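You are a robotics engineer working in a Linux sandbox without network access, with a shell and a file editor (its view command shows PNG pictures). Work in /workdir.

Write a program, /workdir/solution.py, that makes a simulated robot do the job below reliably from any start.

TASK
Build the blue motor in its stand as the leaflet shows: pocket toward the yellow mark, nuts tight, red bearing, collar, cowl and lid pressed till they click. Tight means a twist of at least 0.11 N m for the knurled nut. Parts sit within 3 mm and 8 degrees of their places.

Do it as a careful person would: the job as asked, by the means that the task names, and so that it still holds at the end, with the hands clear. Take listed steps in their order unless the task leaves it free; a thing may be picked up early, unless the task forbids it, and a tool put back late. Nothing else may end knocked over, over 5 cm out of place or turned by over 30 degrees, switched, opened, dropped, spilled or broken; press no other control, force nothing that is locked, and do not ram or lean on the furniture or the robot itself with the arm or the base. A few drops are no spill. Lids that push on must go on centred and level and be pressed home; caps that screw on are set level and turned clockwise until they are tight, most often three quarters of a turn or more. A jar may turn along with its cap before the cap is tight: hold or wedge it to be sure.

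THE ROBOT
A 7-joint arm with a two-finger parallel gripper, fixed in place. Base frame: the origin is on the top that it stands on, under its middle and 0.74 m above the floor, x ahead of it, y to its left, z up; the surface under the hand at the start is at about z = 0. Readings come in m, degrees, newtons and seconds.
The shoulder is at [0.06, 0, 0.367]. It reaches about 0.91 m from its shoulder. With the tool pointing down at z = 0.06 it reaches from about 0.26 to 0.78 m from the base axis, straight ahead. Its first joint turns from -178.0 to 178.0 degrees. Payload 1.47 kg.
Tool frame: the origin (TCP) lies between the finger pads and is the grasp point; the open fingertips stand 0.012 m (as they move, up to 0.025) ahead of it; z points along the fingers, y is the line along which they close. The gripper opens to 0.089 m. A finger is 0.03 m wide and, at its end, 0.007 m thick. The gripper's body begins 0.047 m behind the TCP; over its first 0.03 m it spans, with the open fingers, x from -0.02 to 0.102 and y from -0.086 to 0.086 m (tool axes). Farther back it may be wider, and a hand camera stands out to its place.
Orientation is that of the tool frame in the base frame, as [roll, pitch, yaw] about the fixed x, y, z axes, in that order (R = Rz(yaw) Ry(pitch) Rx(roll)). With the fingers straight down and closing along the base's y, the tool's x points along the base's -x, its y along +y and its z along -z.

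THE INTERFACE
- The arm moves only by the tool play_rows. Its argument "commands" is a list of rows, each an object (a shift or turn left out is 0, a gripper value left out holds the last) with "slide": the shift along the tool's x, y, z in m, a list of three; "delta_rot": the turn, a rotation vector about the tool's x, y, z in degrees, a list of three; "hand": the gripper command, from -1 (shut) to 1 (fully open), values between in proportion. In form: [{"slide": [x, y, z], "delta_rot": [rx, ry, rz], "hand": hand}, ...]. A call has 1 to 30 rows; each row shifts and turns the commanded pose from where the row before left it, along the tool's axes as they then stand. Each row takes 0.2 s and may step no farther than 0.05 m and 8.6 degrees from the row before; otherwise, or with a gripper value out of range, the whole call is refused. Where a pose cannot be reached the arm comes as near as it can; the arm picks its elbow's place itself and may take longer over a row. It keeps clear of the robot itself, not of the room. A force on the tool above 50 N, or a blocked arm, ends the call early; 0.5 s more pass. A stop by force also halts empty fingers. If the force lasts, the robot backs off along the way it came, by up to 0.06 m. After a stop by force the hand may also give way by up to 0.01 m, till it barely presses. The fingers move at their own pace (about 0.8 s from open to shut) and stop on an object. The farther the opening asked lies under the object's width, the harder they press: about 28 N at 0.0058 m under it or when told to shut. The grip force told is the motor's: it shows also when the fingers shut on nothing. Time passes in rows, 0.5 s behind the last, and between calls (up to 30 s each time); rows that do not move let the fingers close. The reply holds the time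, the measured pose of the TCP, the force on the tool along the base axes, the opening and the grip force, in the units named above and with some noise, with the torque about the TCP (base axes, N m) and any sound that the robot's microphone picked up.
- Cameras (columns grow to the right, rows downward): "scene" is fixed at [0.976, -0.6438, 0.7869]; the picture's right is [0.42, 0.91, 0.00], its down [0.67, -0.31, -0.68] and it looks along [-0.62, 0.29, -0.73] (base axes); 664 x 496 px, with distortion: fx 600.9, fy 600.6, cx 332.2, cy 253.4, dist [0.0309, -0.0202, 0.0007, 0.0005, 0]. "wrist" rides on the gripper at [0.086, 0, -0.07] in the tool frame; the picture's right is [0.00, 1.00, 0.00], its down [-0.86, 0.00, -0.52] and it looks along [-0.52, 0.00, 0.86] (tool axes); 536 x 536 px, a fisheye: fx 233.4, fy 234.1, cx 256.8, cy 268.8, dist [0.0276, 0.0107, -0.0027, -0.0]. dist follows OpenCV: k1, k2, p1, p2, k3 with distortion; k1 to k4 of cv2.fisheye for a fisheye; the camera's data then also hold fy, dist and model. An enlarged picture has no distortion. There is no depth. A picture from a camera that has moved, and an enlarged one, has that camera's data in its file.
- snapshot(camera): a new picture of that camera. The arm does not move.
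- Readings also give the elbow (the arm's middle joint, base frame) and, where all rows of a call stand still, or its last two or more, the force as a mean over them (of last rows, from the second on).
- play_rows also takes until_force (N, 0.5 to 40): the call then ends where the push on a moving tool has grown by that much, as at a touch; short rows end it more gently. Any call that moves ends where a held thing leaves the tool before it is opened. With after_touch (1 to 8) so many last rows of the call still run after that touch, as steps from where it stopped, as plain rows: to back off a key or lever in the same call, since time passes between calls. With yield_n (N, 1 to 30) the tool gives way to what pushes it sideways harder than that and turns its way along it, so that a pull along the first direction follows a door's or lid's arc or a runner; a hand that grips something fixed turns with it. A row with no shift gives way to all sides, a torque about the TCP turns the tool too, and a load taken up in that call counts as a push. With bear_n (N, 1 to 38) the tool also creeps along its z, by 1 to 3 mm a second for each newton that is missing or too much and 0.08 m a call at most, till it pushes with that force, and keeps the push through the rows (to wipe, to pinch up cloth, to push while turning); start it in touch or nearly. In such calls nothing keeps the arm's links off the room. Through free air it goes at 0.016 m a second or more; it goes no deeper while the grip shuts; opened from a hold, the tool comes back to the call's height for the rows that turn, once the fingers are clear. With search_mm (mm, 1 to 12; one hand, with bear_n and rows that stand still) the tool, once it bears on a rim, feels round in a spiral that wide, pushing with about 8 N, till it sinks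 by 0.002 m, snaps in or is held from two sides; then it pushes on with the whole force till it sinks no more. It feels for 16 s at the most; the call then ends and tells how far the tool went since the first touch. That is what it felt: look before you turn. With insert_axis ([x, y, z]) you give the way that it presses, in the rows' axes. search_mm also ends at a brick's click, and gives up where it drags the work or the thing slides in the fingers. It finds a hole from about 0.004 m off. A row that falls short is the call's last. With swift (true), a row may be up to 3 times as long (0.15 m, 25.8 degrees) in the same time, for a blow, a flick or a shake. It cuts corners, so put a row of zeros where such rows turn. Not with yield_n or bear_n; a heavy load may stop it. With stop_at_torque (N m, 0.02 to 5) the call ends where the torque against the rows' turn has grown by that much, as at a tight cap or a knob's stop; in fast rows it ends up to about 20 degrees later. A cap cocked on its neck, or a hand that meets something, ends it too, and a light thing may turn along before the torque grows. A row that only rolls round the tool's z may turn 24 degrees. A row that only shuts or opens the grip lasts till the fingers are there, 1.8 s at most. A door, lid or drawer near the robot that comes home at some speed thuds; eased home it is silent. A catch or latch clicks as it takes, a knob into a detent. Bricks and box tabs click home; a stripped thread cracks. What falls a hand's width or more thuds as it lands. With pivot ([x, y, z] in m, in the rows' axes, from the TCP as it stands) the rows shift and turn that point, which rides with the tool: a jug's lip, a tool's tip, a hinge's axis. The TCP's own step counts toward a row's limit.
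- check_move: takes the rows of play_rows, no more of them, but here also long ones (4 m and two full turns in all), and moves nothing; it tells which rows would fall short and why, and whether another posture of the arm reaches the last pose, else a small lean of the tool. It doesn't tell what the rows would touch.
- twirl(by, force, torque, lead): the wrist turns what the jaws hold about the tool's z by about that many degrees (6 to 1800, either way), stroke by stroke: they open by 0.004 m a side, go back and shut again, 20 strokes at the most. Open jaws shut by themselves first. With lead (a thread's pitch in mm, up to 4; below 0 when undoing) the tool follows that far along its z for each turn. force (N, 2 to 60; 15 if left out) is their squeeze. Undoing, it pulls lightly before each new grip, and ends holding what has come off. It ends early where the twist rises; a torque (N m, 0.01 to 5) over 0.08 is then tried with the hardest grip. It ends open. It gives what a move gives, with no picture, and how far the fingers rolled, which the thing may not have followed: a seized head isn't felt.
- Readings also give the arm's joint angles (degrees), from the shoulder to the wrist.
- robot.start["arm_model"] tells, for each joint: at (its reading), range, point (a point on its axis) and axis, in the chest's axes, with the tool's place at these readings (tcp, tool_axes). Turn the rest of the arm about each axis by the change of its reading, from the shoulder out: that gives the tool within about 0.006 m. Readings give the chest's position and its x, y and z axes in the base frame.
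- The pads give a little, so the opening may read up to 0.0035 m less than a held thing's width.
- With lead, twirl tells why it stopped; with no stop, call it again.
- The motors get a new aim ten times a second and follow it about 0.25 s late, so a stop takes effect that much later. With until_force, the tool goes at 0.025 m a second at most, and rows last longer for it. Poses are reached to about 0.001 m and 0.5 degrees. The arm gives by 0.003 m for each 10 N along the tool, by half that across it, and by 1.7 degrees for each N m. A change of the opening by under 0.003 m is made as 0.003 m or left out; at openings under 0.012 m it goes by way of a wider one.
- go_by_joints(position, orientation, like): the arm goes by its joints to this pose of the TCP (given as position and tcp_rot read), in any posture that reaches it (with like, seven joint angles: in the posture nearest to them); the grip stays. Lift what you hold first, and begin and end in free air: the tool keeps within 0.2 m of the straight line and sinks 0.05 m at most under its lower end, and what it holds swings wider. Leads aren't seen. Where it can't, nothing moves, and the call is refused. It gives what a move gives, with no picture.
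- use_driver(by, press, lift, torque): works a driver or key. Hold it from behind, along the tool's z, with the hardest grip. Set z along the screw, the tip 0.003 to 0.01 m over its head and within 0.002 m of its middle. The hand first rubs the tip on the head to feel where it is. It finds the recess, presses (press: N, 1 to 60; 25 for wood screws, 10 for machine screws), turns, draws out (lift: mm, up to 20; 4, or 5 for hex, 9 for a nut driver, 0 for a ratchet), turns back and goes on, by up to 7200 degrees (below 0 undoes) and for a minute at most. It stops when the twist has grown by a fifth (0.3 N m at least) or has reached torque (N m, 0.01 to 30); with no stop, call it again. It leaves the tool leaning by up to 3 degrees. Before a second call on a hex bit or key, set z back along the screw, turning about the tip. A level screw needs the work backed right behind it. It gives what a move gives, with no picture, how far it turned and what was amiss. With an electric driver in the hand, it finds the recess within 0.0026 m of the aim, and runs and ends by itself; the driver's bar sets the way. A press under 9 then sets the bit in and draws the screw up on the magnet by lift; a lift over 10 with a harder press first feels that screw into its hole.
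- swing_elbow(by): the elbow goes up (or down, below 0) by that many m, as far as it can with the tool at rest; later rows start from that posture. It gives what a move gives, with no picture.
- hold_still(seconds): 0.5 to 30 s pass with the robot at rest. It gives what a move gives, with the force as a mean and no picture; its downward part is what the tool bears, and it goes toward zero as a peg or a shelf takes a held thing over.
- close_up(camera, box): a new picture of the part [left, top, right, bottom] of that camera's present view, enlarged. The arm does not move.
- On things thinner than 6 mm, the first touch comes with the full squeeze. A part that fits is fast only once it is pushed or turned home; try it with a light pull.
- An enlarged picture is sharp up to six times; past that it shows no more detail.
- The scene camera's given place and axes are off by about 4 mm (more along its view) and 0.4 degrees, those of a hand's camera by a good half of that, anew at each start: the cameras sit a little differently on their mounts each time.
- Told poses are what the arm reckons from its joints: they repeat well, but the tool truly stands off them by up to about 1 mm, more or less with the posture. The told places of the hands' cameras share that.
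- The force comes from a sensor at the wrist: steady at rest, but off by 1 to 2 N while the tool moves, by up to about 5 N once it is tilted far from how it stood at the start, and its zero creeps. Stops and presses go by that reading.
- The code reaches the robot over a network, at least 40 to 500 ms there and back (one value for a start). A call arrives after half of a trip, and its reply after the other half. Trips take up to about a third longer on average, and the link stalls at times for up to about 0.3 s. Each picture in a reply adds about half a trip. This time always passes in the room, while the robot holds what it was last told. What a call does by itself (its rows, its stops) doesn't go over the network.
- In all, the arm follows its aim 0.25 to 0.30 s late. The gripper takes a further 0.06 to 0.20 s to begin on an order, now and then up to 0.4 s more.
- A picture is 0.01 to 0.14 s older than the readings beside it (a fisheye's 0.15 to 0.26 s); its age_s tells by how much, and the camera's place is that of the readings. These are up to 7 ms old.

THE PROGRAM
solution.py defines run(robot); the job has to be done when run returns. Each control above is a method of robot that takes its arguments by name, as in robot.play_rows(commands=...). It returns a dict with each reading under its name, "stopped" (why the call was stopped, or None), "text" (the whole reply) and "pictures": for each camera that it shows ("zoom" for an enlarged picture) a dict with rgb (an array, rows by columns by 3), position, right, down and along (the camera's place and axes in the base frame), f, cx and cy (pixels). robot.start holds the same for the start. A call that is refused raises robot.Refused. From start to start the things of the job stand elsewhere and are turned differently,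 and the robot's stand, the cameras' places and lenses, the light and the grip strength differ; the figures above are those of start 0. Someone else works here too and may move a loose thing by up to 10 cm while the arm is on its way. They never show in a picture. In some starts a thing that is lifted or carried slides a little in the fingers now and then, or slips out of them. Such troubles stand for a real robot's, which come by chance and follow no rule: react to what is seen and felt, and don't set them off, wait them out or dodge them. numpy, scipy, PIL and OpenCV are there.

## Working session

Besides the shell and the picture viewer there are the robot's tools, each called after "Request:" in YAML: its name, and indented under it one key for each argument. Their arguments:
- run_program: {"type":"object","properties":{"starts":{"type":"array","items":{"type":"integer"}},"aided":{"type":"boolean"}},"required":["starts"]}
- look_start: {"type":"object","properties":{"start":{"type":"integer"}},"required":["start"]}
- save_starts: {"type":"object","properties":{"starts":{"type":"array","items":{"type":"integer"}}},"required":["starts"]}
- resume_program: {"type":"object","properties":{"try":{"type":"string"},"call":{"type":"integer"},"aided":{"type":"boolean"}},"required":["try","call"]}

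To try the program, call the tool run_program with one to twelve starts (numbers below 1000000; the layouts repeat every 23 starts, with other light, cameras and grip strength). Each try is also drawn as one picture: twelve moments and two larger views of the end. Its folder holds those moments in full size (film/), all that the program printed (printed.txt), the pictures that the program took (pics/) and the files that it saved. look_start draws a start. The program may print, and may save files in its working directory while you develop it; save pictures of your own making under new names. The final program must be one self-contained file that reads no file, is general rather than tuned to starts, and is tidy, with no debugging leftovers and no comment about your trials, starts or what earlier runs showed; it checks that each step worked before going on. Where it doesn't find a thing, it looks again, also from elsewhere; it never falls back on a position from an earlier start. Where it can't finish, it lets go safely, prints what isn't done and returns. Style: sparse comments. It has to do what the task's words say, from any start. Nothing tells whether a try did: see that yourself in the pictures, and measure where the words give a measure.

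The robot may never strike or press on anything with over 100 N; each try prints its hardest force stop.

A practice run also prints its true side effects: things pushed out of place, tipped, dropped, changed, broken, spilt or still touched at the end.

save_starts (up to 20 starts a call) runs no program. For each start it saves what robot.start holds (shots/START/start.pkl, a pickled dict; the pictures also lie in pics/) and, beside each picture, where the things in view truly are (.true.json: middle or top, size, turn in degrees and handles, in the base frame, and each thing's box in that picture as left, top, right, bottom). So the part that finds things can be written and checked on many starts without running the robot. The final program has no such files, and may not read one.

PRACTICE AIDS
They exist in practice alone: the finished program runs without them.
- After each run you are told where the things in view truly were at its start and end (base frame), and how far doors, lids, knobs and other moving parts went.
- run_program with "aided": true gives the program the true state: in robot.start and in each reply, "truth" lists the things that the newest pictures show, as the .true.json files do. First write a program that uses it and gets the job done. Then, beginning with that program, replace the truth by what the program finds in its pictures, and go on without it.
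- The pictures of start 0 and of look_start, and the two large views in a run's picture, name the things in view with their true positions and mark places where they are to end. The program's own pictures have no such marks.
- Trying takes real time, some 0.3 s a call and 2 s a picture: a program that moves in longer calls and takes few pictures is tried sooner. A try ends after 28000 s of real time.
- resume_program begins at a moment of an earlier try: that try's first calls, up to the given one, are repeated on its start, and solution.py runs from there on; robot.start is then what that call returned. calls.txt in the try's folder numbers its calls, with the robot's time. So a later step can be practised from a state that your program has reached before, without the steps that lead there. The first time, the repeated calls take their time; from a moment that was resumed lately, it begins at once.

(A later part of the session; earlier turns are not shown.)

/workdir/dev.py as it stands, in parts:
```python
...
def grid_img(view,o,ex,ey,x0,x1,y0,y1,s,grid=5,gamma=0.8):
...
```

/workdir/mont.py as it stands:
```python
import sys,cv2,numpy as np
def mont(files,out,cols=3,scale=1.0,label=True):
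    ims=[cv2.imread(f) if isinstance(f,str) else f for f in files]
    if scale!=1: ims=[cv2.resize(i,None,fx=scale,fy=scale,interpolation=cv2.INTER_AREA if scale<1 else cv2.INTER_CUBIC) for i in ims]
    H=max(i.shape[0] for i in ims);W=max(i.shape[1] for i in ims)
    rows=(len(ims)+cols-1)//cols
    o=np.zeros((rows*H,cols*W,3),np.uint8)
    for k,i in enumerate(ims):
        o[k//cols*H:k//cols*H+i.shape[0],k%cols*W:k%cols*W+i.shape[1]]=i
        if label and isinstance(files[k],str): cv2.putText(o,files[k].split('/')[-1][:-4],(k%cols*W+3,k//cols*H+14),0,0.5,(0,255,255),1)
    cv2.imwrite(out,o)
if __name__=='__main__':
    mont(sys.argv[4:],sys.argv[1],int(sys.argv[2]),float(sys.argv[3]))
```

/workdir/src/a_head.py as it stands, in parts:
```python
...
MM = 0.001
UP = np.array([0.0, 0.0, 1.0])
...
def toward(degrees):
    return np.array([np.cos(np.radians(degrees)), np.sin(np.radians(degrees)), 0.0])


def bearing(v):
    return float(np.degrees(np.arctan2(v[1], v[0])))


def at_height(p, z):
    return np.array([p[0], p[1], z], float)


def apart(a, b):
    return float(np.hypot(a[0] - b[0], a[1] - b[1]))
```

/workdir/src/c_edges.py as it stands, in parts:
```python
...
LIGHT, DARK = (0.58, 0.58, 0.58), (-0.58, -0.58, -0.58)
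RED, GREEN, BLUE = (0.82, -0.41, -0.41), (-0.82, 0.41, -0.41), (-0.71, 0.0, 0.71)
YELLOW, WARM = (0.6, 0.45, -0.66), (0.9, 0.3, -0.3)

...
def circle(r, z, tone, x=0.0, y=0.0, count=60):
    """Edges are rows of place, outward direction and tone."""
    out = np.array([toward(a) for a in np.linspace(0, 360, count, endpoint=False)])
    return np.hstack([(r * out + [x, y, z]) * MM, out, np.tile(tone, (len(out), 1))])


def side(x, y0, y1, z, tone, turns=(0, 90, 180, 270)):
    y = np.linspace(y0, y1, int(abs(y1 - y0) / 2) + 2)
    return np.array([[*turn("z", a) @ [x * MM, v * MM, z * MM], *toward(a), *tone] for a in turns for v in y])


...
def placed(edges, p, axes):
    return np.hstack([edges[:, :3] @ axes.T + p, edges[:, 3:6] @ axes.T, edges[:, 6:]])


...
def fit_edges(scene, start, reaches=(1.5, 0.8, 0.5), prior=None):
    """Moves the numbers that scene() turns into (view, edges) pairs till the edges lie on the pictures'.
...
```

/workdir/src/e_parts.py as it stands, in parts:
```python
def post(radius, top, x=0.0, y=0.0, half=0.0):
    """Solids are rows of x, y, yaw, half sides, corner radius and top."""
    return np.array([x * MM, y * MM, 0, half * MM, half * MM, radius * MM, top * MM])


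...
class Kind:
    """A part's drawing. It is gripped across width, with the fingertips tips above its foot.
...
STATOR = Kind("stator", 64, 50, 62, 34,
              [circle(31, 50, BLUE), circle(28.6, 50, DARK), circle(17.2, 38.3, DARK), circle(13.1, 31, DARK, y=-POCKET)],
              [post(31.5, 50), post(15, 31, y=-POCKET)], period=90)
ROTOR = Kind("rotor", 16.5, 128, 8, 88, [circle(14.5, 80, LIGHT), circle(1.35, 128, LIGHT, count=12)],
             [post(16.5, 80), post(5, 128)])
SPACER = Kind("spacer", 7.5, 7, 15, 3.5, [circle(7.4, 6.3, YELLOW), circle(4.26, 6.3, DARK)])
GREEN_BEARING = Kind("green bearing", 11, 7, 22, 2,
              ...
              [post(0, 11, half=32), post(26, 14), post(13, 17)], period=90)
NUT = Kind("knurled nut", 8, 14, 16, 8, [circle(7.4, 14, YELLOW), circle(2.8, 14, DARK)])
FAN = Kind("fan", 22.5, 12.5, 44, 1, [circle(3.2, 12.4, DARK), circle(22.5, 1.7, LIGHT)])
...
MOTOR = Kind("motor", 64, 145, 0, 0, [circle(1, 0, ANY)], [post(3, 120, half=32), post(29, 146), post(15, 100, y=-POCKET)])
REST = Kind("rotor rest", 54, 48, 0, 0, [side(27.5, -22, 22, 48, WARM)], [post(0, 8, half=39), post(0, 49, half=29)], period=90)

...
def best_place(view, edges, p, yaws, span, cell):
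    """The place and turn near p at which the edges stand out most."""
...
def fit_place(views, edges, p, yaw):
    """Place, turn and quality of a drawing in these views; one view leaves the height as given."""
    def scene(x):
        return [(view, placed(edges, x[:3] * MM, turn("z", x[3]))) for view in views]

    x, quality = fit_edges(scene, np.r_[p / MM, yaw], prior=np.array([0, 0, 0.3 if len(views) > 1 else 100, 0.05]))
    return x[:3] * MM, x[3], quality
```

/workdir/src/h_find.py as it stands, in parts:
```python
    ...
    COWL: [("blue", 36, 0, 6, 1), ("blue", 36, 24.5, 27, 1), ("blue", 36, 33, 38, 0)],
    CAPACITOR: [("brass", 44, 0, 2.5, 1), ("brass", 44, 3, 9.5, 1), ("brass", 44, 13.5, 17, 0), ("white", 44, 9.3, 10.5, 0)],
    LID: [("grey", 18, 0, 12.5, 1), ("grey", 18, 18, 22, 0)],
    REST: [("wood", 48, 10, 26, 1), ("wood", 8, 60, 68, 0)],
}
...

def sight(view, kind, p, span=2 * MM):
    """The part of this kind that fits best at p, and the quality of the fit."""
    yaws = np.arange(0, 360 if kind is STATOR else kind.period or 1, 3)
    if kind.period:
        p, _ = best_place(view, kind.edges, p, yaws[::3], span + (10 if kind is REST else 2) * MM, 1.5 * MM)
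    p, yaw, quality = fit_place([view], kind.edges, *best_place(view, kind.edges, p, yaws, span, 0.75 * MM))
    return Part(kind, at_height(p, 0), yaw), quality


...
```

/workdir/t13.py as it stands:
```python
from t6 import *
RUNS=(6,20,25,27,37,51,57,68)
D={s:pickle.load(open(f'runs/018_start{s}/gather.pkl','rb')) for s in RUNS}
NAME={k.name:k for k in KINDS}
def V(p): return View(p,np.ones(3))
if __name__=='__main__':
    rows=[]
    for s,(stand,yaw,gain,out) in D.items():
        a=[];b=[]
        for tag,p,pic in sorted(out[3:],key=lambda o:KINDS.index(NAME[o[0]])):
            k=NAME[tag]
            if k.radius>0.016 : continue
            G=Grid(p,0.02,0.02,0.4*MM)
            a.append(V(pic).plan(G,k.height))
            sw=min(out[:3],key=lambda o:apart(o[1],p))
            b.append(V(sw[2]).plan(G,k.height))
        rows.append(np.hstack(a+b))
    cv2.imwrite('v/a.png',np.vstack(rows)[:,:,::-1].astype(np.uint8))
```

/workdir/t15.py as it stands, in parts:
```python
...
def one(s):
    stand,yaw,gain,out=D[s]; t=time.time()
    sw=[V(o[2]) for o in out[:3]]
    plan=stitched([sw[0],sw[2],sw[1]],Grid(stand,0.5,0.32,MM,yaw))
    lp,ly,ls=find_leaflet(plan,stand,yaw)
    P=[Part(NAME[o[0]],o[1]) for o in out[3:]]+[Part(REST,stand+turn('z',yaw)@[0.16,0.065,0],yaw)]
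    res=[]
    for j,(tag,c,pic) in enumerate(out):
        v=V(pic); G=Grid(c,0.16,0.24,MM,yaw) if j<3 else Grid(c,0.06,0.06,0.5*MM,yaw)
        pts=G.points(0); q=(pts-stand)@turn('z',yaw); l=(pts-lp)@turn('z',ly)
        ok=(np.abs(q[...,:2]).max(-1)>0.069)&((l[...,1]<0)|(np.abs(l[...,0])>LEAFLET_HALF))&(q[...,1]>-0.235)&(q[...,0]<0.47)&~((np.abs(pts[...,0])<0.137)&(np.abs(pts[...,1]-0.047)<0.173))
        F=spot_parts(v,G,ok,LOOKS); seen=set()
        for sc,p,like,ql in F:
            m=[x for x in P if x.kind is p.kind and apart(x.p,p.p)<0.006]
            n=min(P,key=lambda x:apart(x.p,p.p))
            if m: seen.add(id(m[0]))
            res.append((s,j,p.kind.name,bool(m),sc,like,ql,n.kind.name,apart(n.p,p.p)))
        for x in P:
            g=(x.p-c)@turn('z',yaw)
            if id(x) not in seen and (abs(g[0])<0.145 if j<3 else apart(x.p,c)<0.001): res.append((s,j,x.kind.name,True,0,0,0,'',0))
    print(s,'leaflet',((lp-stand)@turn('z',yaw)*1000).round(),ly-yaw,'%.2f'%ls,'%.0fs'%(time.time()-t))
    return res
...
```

View /workdir/v/a.png

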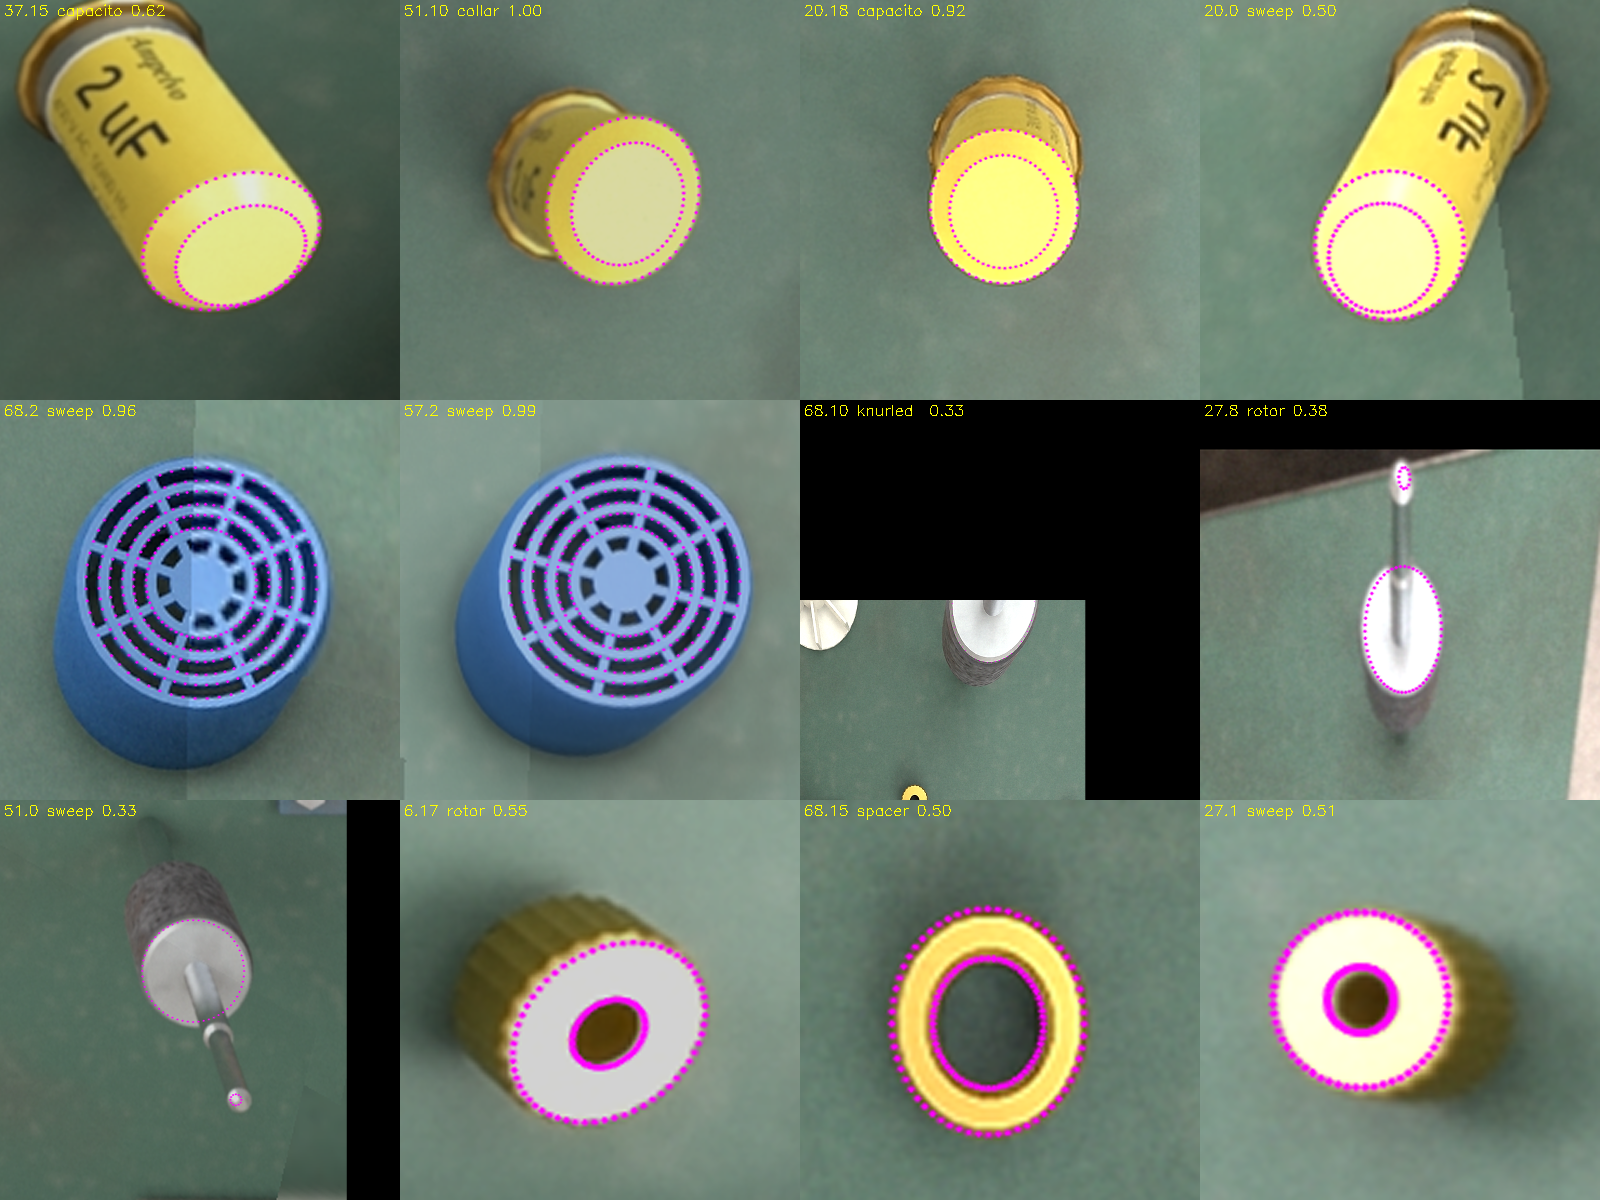

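```bash
cd /workdir && python3 - <<'E'
import re
s=open('src/h_find.py').read()
s=s.replace('''("brass", 44, 13.5, 17, 0), ("white", 44, 9.3, 10.5, 0)],''','''("brass", 44, 13.5, 17, 0),
                ("white", 44, 9.3, 10.5, 0), ("bench", 4, 0, 9, 0)],''')
s=s.replace('''REST: [("wood", 48, 10, 26, 1), ("wood", 8, 60, 68, 0)],''','''REST: [("wood", 48, 10, 28, 1), ("bench", 8, 0, 38, 0), ("wood", 8, 60, 68, 0)],''')
s=s.replace('''def sight(view, kind, p, span=2 * MM):
    """The part of this kind that fits best at p, and the quality of the fit."""
    yaws = np.arange(0, 360 if kind is STATOR else kind.period or 1, 3)
    if kind.period:
        p, _ = best_place(view, kind.edges, p, yaws[::3], span + (10 if kind is REST else 2) * MM, 1.5 * MM)
    p, yaw, quality = fit_place([view], kind.edges, *best_place(view, kind.edges, p, yaws, span, 0.75 * MM))
''','''def sight(view, kind, p):
    """The part of this kind that fits best near p, and the quality of the fit."""
    yaws = np.arange(0, 360 if kind is STATOR else kind.period or 1, 3)
    p, _ = best_place(view, kind.edges, p, yaws[::3], 0.003 + 0.1 * (kind.radius + kind.height), 1.5 * MM)
    p, yaw, quality = fit_place([view], kind.edges, *best_place(view, kind.edges, p, yaws, 1.5 * MM, 0.75 * MM))
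''')
open('src/h_find.py','w').write(s)
s=open('src/e_parts.py').read()
s=s.replace('[circle(7.4, 6.3, YELLOW), circle(4.26, 6.3, DARK)]','[circle(7.25, 6.5, BRASS), circle(4.5, 6.5, DARK)]').replace('[circle(7.4, 14, YELLOW), circle(2.8, 14, DARK)]','[circle(7.4, 14, BRASS), circle(2.7, 14, DARK)]')
s=s.replace('[side(27.5, -22, 22, 48, WARM)], [post(0, 8, half=39), post(0, 49, half=29)], period=90)','[side(29.8, -25, 25, 48, WARM), circle(7.4, 48, DARK)],\n            [post(0, 8, half=40), post(0, 49, half=30)], period=90)').replace('Kind("rotor rest", 54','Kind("rotor rest", 56')
open('src/e_parts.py','w').write(s)
s=open('src/c_edges.py').read()
s=s.replace('YELLOW, WARM = (0.6, 0.45, -0.66), (0.9, 0.3, -0.3)','YELLOW, BRASS, WARM = (0.6, 0.45, -0.66), (0.75, 0.6, -0.2), (0.9, 0.3, -0.3)')
open('src/c_edges.py','w').write(s)
E
sed -i 's/\[0.16,0.065,0\]/[0.16,0.062,0]/' t15.py; OMP_NUM_THREADS=1 python3 t15.py | grep -v leaflet | grep -E '^(rotor|spacer|knurled|cowl|capac|stator|lid|drive)'; cat t4.py | head -40
```

```text
drive en SW T 0.60(6.1 l0.4) 0.69(37.1 l0.5) 0.76(37.0 l0.7) med 0.88  F 0.59(27.2 l0.7 fan e+1) 0.56(68.1 l0.7 fan e+1) 0.54(6.2 l0.7 fan e+2)
drive en top T 0.78(25.7 l0.8) 0.84(27.5 l0.9) 0.91(57.3 l0.9) med 0.92  F 0.47(20.9 l0.8 fan e+2) 0.47(68.6 l0.8 fan e+2) 0.42(25.13 l0.7 fan e+1)
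stator   SW T 0.50(6.0 l0.8) 0.54(25.0 l0.4) 0.66(37.0 l0.9) med 0.73  F 
stator   top T 0.30(6.10 l0.3) 0.48(6.11 l0.6) 0.59(20.10 l0.7) med 0.76  F 
rotor    SW T 0.25(51.0 l0.6) 0.26(37.2 l0.8) 0.30(6.0 l0.8) med 0.33  F 0.18(37.0 l0.4 drive+45) 0.17(68.0 l0.3 stato+110) 0.17(37.1 l0.3 drive+43)
rotor    top T 0.18(68.10 l0.3) 0.19(27.8 l0.2) 0.20(27.8 l0.2) med 0.37  F 0.28(20.14 l0.8 fan+4) 0.24(57.13 l0.3 fan e+3) 0.24(25.13 l0.3 fan e+16)
spacer   SW T 0.88(25.1 l0.9) 0.90(51.2 l0.8) 0.92(57.0 l0.8) med 0.96  F 0.39(57.2 l0.4 green+1) 0.34(20.1 l0.5 red b+2) 0.33(25.1 l0.4 red b+2)
spacer   top T 0.57(25.11 l0.9) 0.57(68.15 l1.0) 0.74(37.9 l1.0) med 0.85  F 0.34(27.6 l0.5 red b+1) 0.34(27.4 l0.5 red b+1) 0.33(57.5 l0.4 red b+2)
knurled  SW T 0.61(6.1 l0.9) 0.65(51.0 l0.9) 0.67(27.1 l0.9) med 0.94  F 0.33(51.2 l0.4 fan e+37) 0.28(6.1 l0.3 colla+4) 0.27(20.1 l0.3 space+3)
knurled  top T 0.35(6.17 l0.2) 0.66(6.5 l0.6) 0.68(6.16 l0.6) med 1.00  F 0.24(37.7 l0.3 space+2) 0.22(20.12 l0.4 fan e+36) 0.22(20.9 l0.4 fan e+37)
cowl     SW T 0.13(68.2 l0.3) 0.15(37.2 l0.3) 0.56(57.2 l0.3) med 0.96  F 0.18(25.1 l0.3 cowl+7) 0.11(51.2 l0.3 cowl+9) 0.11(27.1 l0.3 cowl+9)
cowl     top T 0.94(20.12 l1.0) 0.95(37.13 l1.0) 0.96(51.15 l1.0) med 0.97  F 0.11(20.12 l0.2 cowl+11) 0.11(57.12 l0.3 cowl+9) 0.11(6.15 l0.3 cowl+8)
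capacito SW T 0.13(68.1 l0.3) 0.24(20.1 l0.6) 0.24(37.0 l0.2) med 0.50  F 0.20(25.1 l0.3 capac+21) 0.17(27.1 l0.3 capac+15) 0.12(20.0 l0.2 capac+21)
capacito top T 0.07(57.5 l0.1) 0.33(37.15 l0.3) 0.37(51.10 l0.1) med 0.92  F 0.13(6.5 l0.1 knurl+29) 0.11(27.8 l0.2 rotor+24) 0.11(68.6 l0.2 fan e+28)
lid      SW T 0.66(20.1 l0.4) 0.68(57.0 l1.0) 0.71(27.1 l0.5) med 0.95  F 0.25(37.2 l0.5 rotor+13) 0.24(37.2 l0.6 rotor+33) 0.23(51.0 l0.5 stato+50)
lid      top T 0.30(25.16 l0.5) 0.70(20.3 l0.5) 0.72(27.6 l0.5) med 0.91  F 0.26(6.17 l0.7 rotor+23) 0.23(51.12 l0.5 rotor+6) 0.19(57.15 l0.5 stato+45)
rotor re SW T 0.75(68.2 l0.8) 0.76(20.2 l0.8) 0.79(6.2 l0.9) med 0.87  F 0.21(6.2 l0.4 rotor+26) 0.21(51.2 l0.4 rotor+26) 0.19(27.1 l0.3 rotor+21)
rotor re top T 0.41(68.15 l0.8) 0.78(37.18 l0.6) med 0.60  F 0.20(68.10 l0.3 rotor+22) 0.18(51.16 l0.4 rotor+19) 0.18(68.11 l0.5 rotor+23)
from t9 import *
S,yaw,g0,log=pickle.load(open('runs/011_start0/gather.pkl','rb'))
_,_,M0,q=calibrate([View(l[4],g0) for l in log if l[0]=='cal'],at_height(S,0),yaw); print(q)
F=sorted(glob.glob('runs/006_start0/pics/*zoom.png'))
names='drive stator rotor spacer green shield fan cap red nut collar cowl lid'.split()
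T0={}
for p in parts_of(0): T0.setdefault(p.kind,p)
VV={n:[View(load(F[2*i+k]),g0,M0) for k in (0,1)] for i,n in enumerate(names)}
def free(n,model,x0,views=None,part=None):
    p=part or T0[TR[n]]; views=views or VV[n]
    c,a=best_place(views[0],np.vstack(model(x0)),p.p,[p.yaw],4*MM,0.5*MM)
    def scene(x): return [(v,placed(np.vstack(model(x[3:])),at_height(x*MM,0),turn('z',x[2]))) for v in views]
    s=np.r_[c[:2]/MM,p.yaw,x0]; pr=np.r_[0,0,0.1,np.full(len(x0),0.3)]
    x,q=fit_edges(scene,s,(1.5,1.0,0.7),prior=pr); x,q=fit_edges(scene,x,(0.7,0.5,0.4),prior=pr)
    print(n,(x[:2]-p.p[:2]/MM).round(1),round(x[2]-p.yaw,1),x[3:].round(2),round(q,2)); ims.extend(draw(*a) for a in scene(x))
ims=[]
st=lambda x:[circle(x[0],50,BLUE),circle(x[1],50,DARK),circle(x[2],x[3],DARK),circle(x[4],x[5],DARK,y=-x[6])]
free('stator',st,[30,28,16.7,41,12,31,50]); free('stator',st,[30,28,16.7,41,12,31,50],[V(13,160),V(13,166),V(13,195-9)],T[STATOR]); ims.pop()
ro=lambda x:[circle(x[0],x[1],LIGHT),circle(x[2],128,LIGHT,count=20)]
free('rotor',ro,[14.7,80,1.5]); free('rotor',ro,[14.7,80,1.5],[V(13,206),V(13,213)],T[ROTOR])
free('cowl',lambda x:[circle(r+x[1],x[0],LIGHT) for r in (11.8,16.8,21.7)]+[circle(r+x[2],x[0],DARK) for r in (14.3,19.3,24.3)],[36,0,0])
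free('cap',lambda x:[circle(x[0],x[1],LIGHT),circle(x[2],x[3],YELLOW)],[8,44,11,41])
free('lid',lambda x:[circle(x[0],x[1],LIGHT)],[14.2,18])
free('nut',lambda x:[circle(x[0],x[1],YELLOW),circle(x[2],x[1],DARK)],[7.5,14,2.8])
free('fan',lambda x:[circle(x[0],x[1],DARK),circle(x[2],x[3],LIGHT)],[3.2,12,22.5,1.5])
free('drive',lambda x:[circle(x[0],x[1],DARK),circle(x[2],x[3],ANY),side(x[4],-20,20,x[5],LIGHT)],[7.6,4,14.7,12,31.85,9])
free('shield',lambda x:[circle(x[0],17,DARK),side(x[1],-28,28,x[2],LIGHT)]+[circle(x[3],x[2],DARK,*c,30) for c in corners(x[4])],[5.1,31.7,11,3.55,26.5])
free('collar',lambda x:[circle(x[0],x[1],WARM),circle(x[2],x[1],DARK)],[7.3,8,3.9])
free('spacer',lambda x:[circle(x[0],x[1],YELLOW),circle(x[2],x[1],DARK)],[7,7,4.8])
mont(ims,'v/a.png',7,0.42)
```

```bash
cd /workdir && cat > t17.py <<'E'
from t13 import *
ims=[]
for s in (6,25,27,37,57,68):
    stand,yaw,gain,out=D[s]; tag,p,pic=[o for o in out if o[0]=='rotor'][0]; v=V(pic)
    q,ql=sight(v,ROTOR,p); d=q.p-v.origin; a=bearing(d); print(s,ql,(q.p-p)*1000,d)
    if apart(d,[0,0])>0.03: ims.append(grid_img(v,q.p,toward(a+90),-UP,-25,25,-135,5,0.16))
    else: ims.append(grid_img(v,q.p+0.08*UP,toward(a+90),toward(a),-25,25,-25,25,0.16))
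mont(ims,'v/a.png',6)
E
python3 t17.py
```

```text
6 0.5972222222222222 [-1.915  1.822  0.   ] [-0.145 -0.048 -0.257]
25 1.0 [ 0.397 -1.318  0.   ] [ 0.001 -0.002 -0.261]
27 0.375 [-1.394 -1.711  0.   ] [ 0.069  0.053 -0.264]
37 0.7777777777777778 [0.744 0.121 0.   ] [ 0.     0.002 -0.258]
57 0.7361111111111112 [1.336 0.016 0.   ] [-0.002 -0.    -0.262]
68 0.8194444444444444 [-1.06 -0.35  0.  ] [ 0.002 -0.001 -0.262]
```

View /workdir/v/a.png

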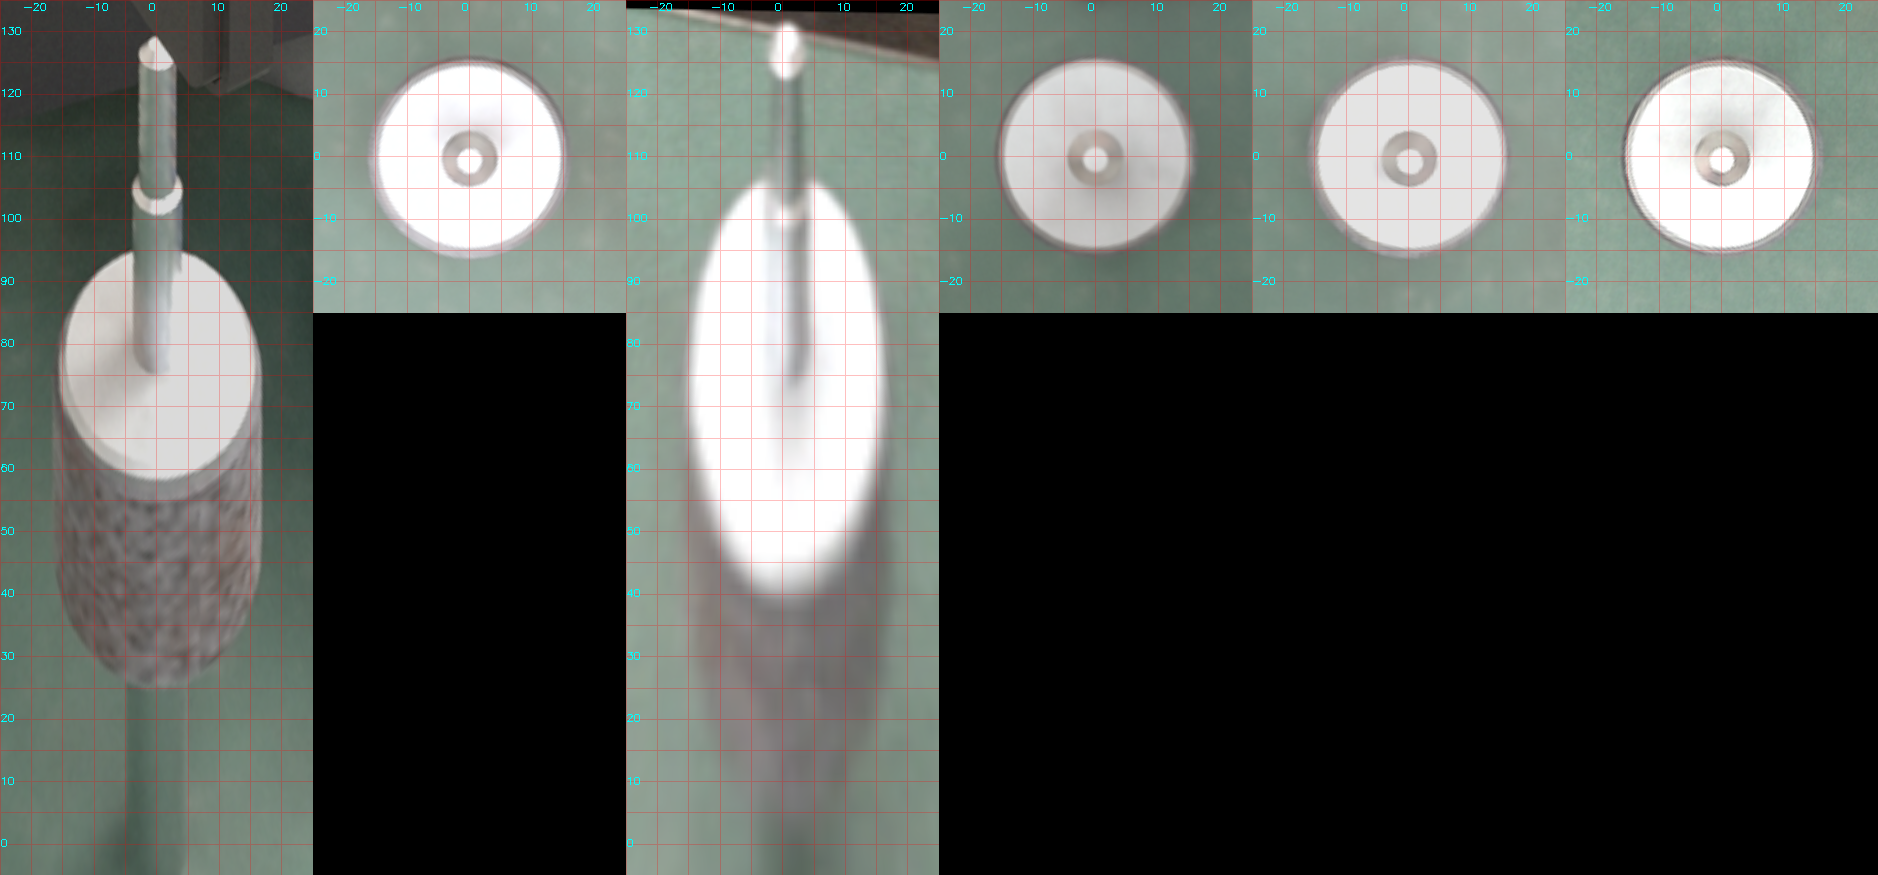

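```bash
cd /workdir && cat > t17.py <<'E'
from t13 import *
for s in RUNS:
    stand,yaw,gain,out=D[s]; tag,p,pic=[o for o in out if o[0]=='rotor'][0]; v=V(pic); w=V(min(out[:3],key=lambda o:apart(o[1],p))[2])
    q,ql=sight(v,ROTOR,p)
    def scene(x): return [(u,placed(circle(x[2],x[3],LIGHT),at_height(x*MM,0),np.eye(3))) for u in (v,w)]
    x,ql=fit_edges(scene,np.r_[q.p[:2]/MM,15,78],(2.5,1.5,1,0.7)); print(s,x-np.r_[p[:2]/MM,0,0],ql,apart(v.origin,w.origin))
E
python3 t17.py
```

```text
6 [-1.531  1.895 15.589 79.305] 0.875 0.20814210686806436
20 [ 1.181  0.243 14.845 80.861] 0.7 0.0693674279645492
25 [ 0.406 -1.348 14.755 78.171] 0.7583333333333333 0.1984983676424518
27 [-1.125 -0.712 15.192 78.628] 0.8166666666666667 0.1156855603974165
37 [ 0.675 -0.339 15.155 78.815] 0.7083333333333334 0.18213605749268957
51 [ 0.448 -0.876 15.451 78.161] 0.875 0.19379399590185262
57 [ 1.516 -0.444 15.064 78.576] 0.825 0.12776017721559949
68 [-0.997 -0.438 14.395 82.654] 0.85 0.05028889105132294
```

```bash
cd /workdir && sed -i 's/circle(14.5, 80, LIGHT), circle(1.35, 128, LIGHT, count=12)/circle(15.1, 78.5, LIGHT), circle(1.4, 128, LIGHT, count=12)/' src/e_parts.py && grep -n close_up runs/013_start16/calls.txt | awk '{print $1}' | tr '\n' ' ' | cut -c1-600; echo; ls runs/013_start16/pics | grep zoom.png | tr '\n' ' ' | cut -c1-1500; echo; cat runs/013_start16/printed.txt | cut -c1-150 | head -60; cat t9.py | head -20
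```

```text
4:4 7:7 10:10 13:13 16:16 19:19 22:22 25:25 30:30 42:42 47:47 59:59 64:64 76:76 81:81 89:89 96:96 99:99 104:104 112:112 119:119 129:129 132:132 138:138 141:141 147:147 150:150 156:156 164:164 171:171 174:174 180:180 188:188 195:195 198:198 203:203 211:211 218:218 221:221 226:226 234:234 241:241 244:244 249:249 257:257 264:264 

005_zoom.png 009_zoom.png 012_zoom.png 016_zoom.png 019_zoom.png 023_zoom.png 026_zoom.png 030_zoom.png 036_zoom.png 052_zoom.png 058_zoom.png 074_zoom.png 080_zoom.png 095_zoom.png 101_zoom.png 110_zoom.png 118_zoom.png 122_zoom.png 127_zoom.png 137_zoom.png 145_zoom.png 156_zoom.png 160_zoom.png 166_zoom.png 170_zoom.png 176_zoom.png 180_zoom.png 186_zoom.png 195_zoom.png 203_zoom.png 206_zoom.png 213_zoom.png 222_zoom.png 229_zoom.png 233_zoom.png 238_zoom.png 247_zoom.png 254_zoom.png 258_zoom.png 263_zoom.png 271_zoom.png 279_zoom.png 282_zoom.png 287_zoom.png 296_zoom.png 303_zoom.png 

[34] lift drive end shield True False tilt -8 roll -32 w 79.7 [ 0.5 -0.4  0. ] [13.6  0.  75.1] 
[51] lift spacer True False tilt 0 roll 21 w 14.8 [ 0.1 -0.1  0. ] [12.5 -0.  26.9] 
[68] lift collar True False tilt 0 roll 51 w 14.8 [ 0.1 -0.2  0. ] [11.6 -0.  26.8] 
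[85] lift drive end shield True True tilt 0 roll -33 w 79.7 [ 0.1 -0.3  0. ] [-0.6  0.  75. ] 
[90] above: foot [-0.  -0.3 51.8] w 79.7 
[91] borne: foot [ 0.1 -0.5 39.9] w 79.7 mean force: [-1.85, 0.92, 5.25]
   truth drive end shield [ 0.4 -1.4 80. ] [0.04, 0.119] 0 -90.0
[108] lift red bearing True True tilt 0 roll 0 w 25.6 [0.1 0.2 0. ] [ 1.5 -0.  25.2] 
[113] above: foot [-1.7  0.2 52.1] w 25.6 
[114] borne: foot [-0.9 -0.2 52.1] w 25.6 mean force: [-2.0, -0.31, 7.59]
   truth red sealed bearing [ 0.4 -1.4 51. ] [0.042, 0.06] 16 168.0
[123] press 5: tips [-1.1  0.1 53.4] w 0.0 mean force: [-0.79, -0.42, 4.23]
[124] press 15: tips [-1.3  0.1 53.3] w 0.0 mean force: [-3.0, 0.42, 13.94]
[125] press 25: tips [-1.2  0.1 52.4] w 0.0 mean force: [-3.21, 0.77, 23.78] | heard: snap
[126] press 35: tips [-1.3  0.1 52.3] w 0.0 mean force: [-3.09, 0.59, 33.97]
   truth red sealed bearing [-0.6 -1.4 48. ] [0.044, 0.052] 0 166.0
[138] lift stator False True tilt 0 roll -5 w 74.8 [0. 0. 0.] None 
[147] lift stator False True tilt 0 roll -3 w 74.8 [0. 0. 0.] None 
[160] lift stator True True tilt 0 roll -3 w 61.6 [0.3 0.8 0. ] [ 0.5 -0.  53.2] 
[165] above: foot [-0.2  0.2 55.3] w 61.6 
[166] borne: foot [-0.   0.2 49.2] w 61.6 mean force: [-1.49, -0.12, 1.85]
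   truth blue motor stator [ -1.7 -16.4  74. ] [0.049, 0.099] 0 -5.0
[184] lift rotor True True tilt 0 roll 0 w 7.6 [ 0.2 -0.   0. ] [ -0.6  -0.  113.7] 
[189] above: foot [ 0.2  0.3 55.1] w 7.6 
[190] borne: foot [ 0.6 -0.6 10. ] w 7.6 mean force: [-1.06, -0.34, 2.36]
   truth cage rotor [ 0.4 -0.4 74. ] [0.01, 0.138] 0 -146.0
[207] lift spacer True True tilt 0 roll 0 w 14.8 [-0.1 -0.1  0. ] [ 0.3  0.  25.5] 
[212] above: foot [ -0.4   0.4 142.1] w 14.8 
[213] borne: foot [ 0.5  0.2 93.1] w 14.8 mean force: [0.23, -0.49, 1.05]
   truth bearing spacer [ 0.4 -0.4 94. ] [0.09, 0.097] 0 -66.0
[230] lift green bearing True True tilt 0 roll 0 w 21.6 [ 0.  -0.1  0. ] [ 0.5  0.  25.4] 
[235] above: foot [ -1.1   0.3 142.7] w 21.6 
[236] borne: foot [ 0.3  0.  97.1] w 21.6 mean force: [0.31, -0.43, 1.32]
   truth green sealed bearing [  0.4  -0.4 101. ] [0.097, 0.104] 0 12.0
[253] lift fan end shield True True tilt 0 roll -42 w 64.0 [-0.1  0.   0. ] [ 0.8 -0.  21.4] 
[258] above: foot [ -1.1   0.6 143.2] w 64.0 
[259] borne: foot [-0.3  0.1 95.8] w 64.0 mean force: [-0.44, 0.45, 3.26]
   truth fan end shield [  0.4  -0.4 105. ] [0.096, 0.113] 0 0.0
from t6 import *
st=pickle.load(open('runs/016_start16/after_collar_447.pkl','rb')); g=st['eyed']['gain']; M=st['eyed']['mount']; print(g)
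def V(r,n): return View(load(glob.glob(f'runs/{r:03d}_*/pics/{n:03d}_zoom.png')[0]),g,M)
T={p.kind:p for p in parts_of(16)}
if __name__=='__main__':
    ims=[]
    for v,k,z,w in ((V(16,505),COWL,36,32),(V(13,160),STATOR,50,66),(V(13,166),STATOR,50,66),(V(13,160),STATOR,32,66),(V(13,206),ROTOR,77,20),(V(13,213),ROTOR,77,20)):
        p=T[k]; ims.append(grid_img(v,at_height(p.p+[-0.0006,0.0012,0],z*MM),toward(p.yaw),toward(p.yaw-90),-w,w,-w,w,w/250,grid=5 if w<40 else 10))
    mont(ims,'v/a.png',3)
    v=V(16,505); p=T[COWL]
    best=None
    for c in Grid(p.p,0.003,0.003,0.00025).points(0.036).reshape(-1,3):
        r=np.arange(2,30,0.25); pts=c+r[:,None,None]*MM*np.array([toward(a) for a in range(0,360,5)])
        prof=np.median(v.sample(v.project(pts))[...,2],1); s=np.abs(np.diff(prof)).sum()+(np.diff(prof)**2).sum()
        if best is None or s>best[0]: best=(s,c,prof)
    d=np.diff(best[2]); print([(r[i]+.125,int(d[i])) for i in range(1,len(d)-1) if abs(d[i])>8 and abs(d[i])>=max(abs(d[i-1]),abs(d[i+1]))])
```

```bash
cd /workdir && P=runs/013_start16/pics; python3 mont.py v/a.png 4 0.9 $P/137_zoom.png $P/156_zoom.png $P/203_zoom.png $P/229_zoom.png $P/254_zoom.png $P/279_zoom.png $P/303_zoom.png $P/296_zoom.png
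```

```text
(no output)
```

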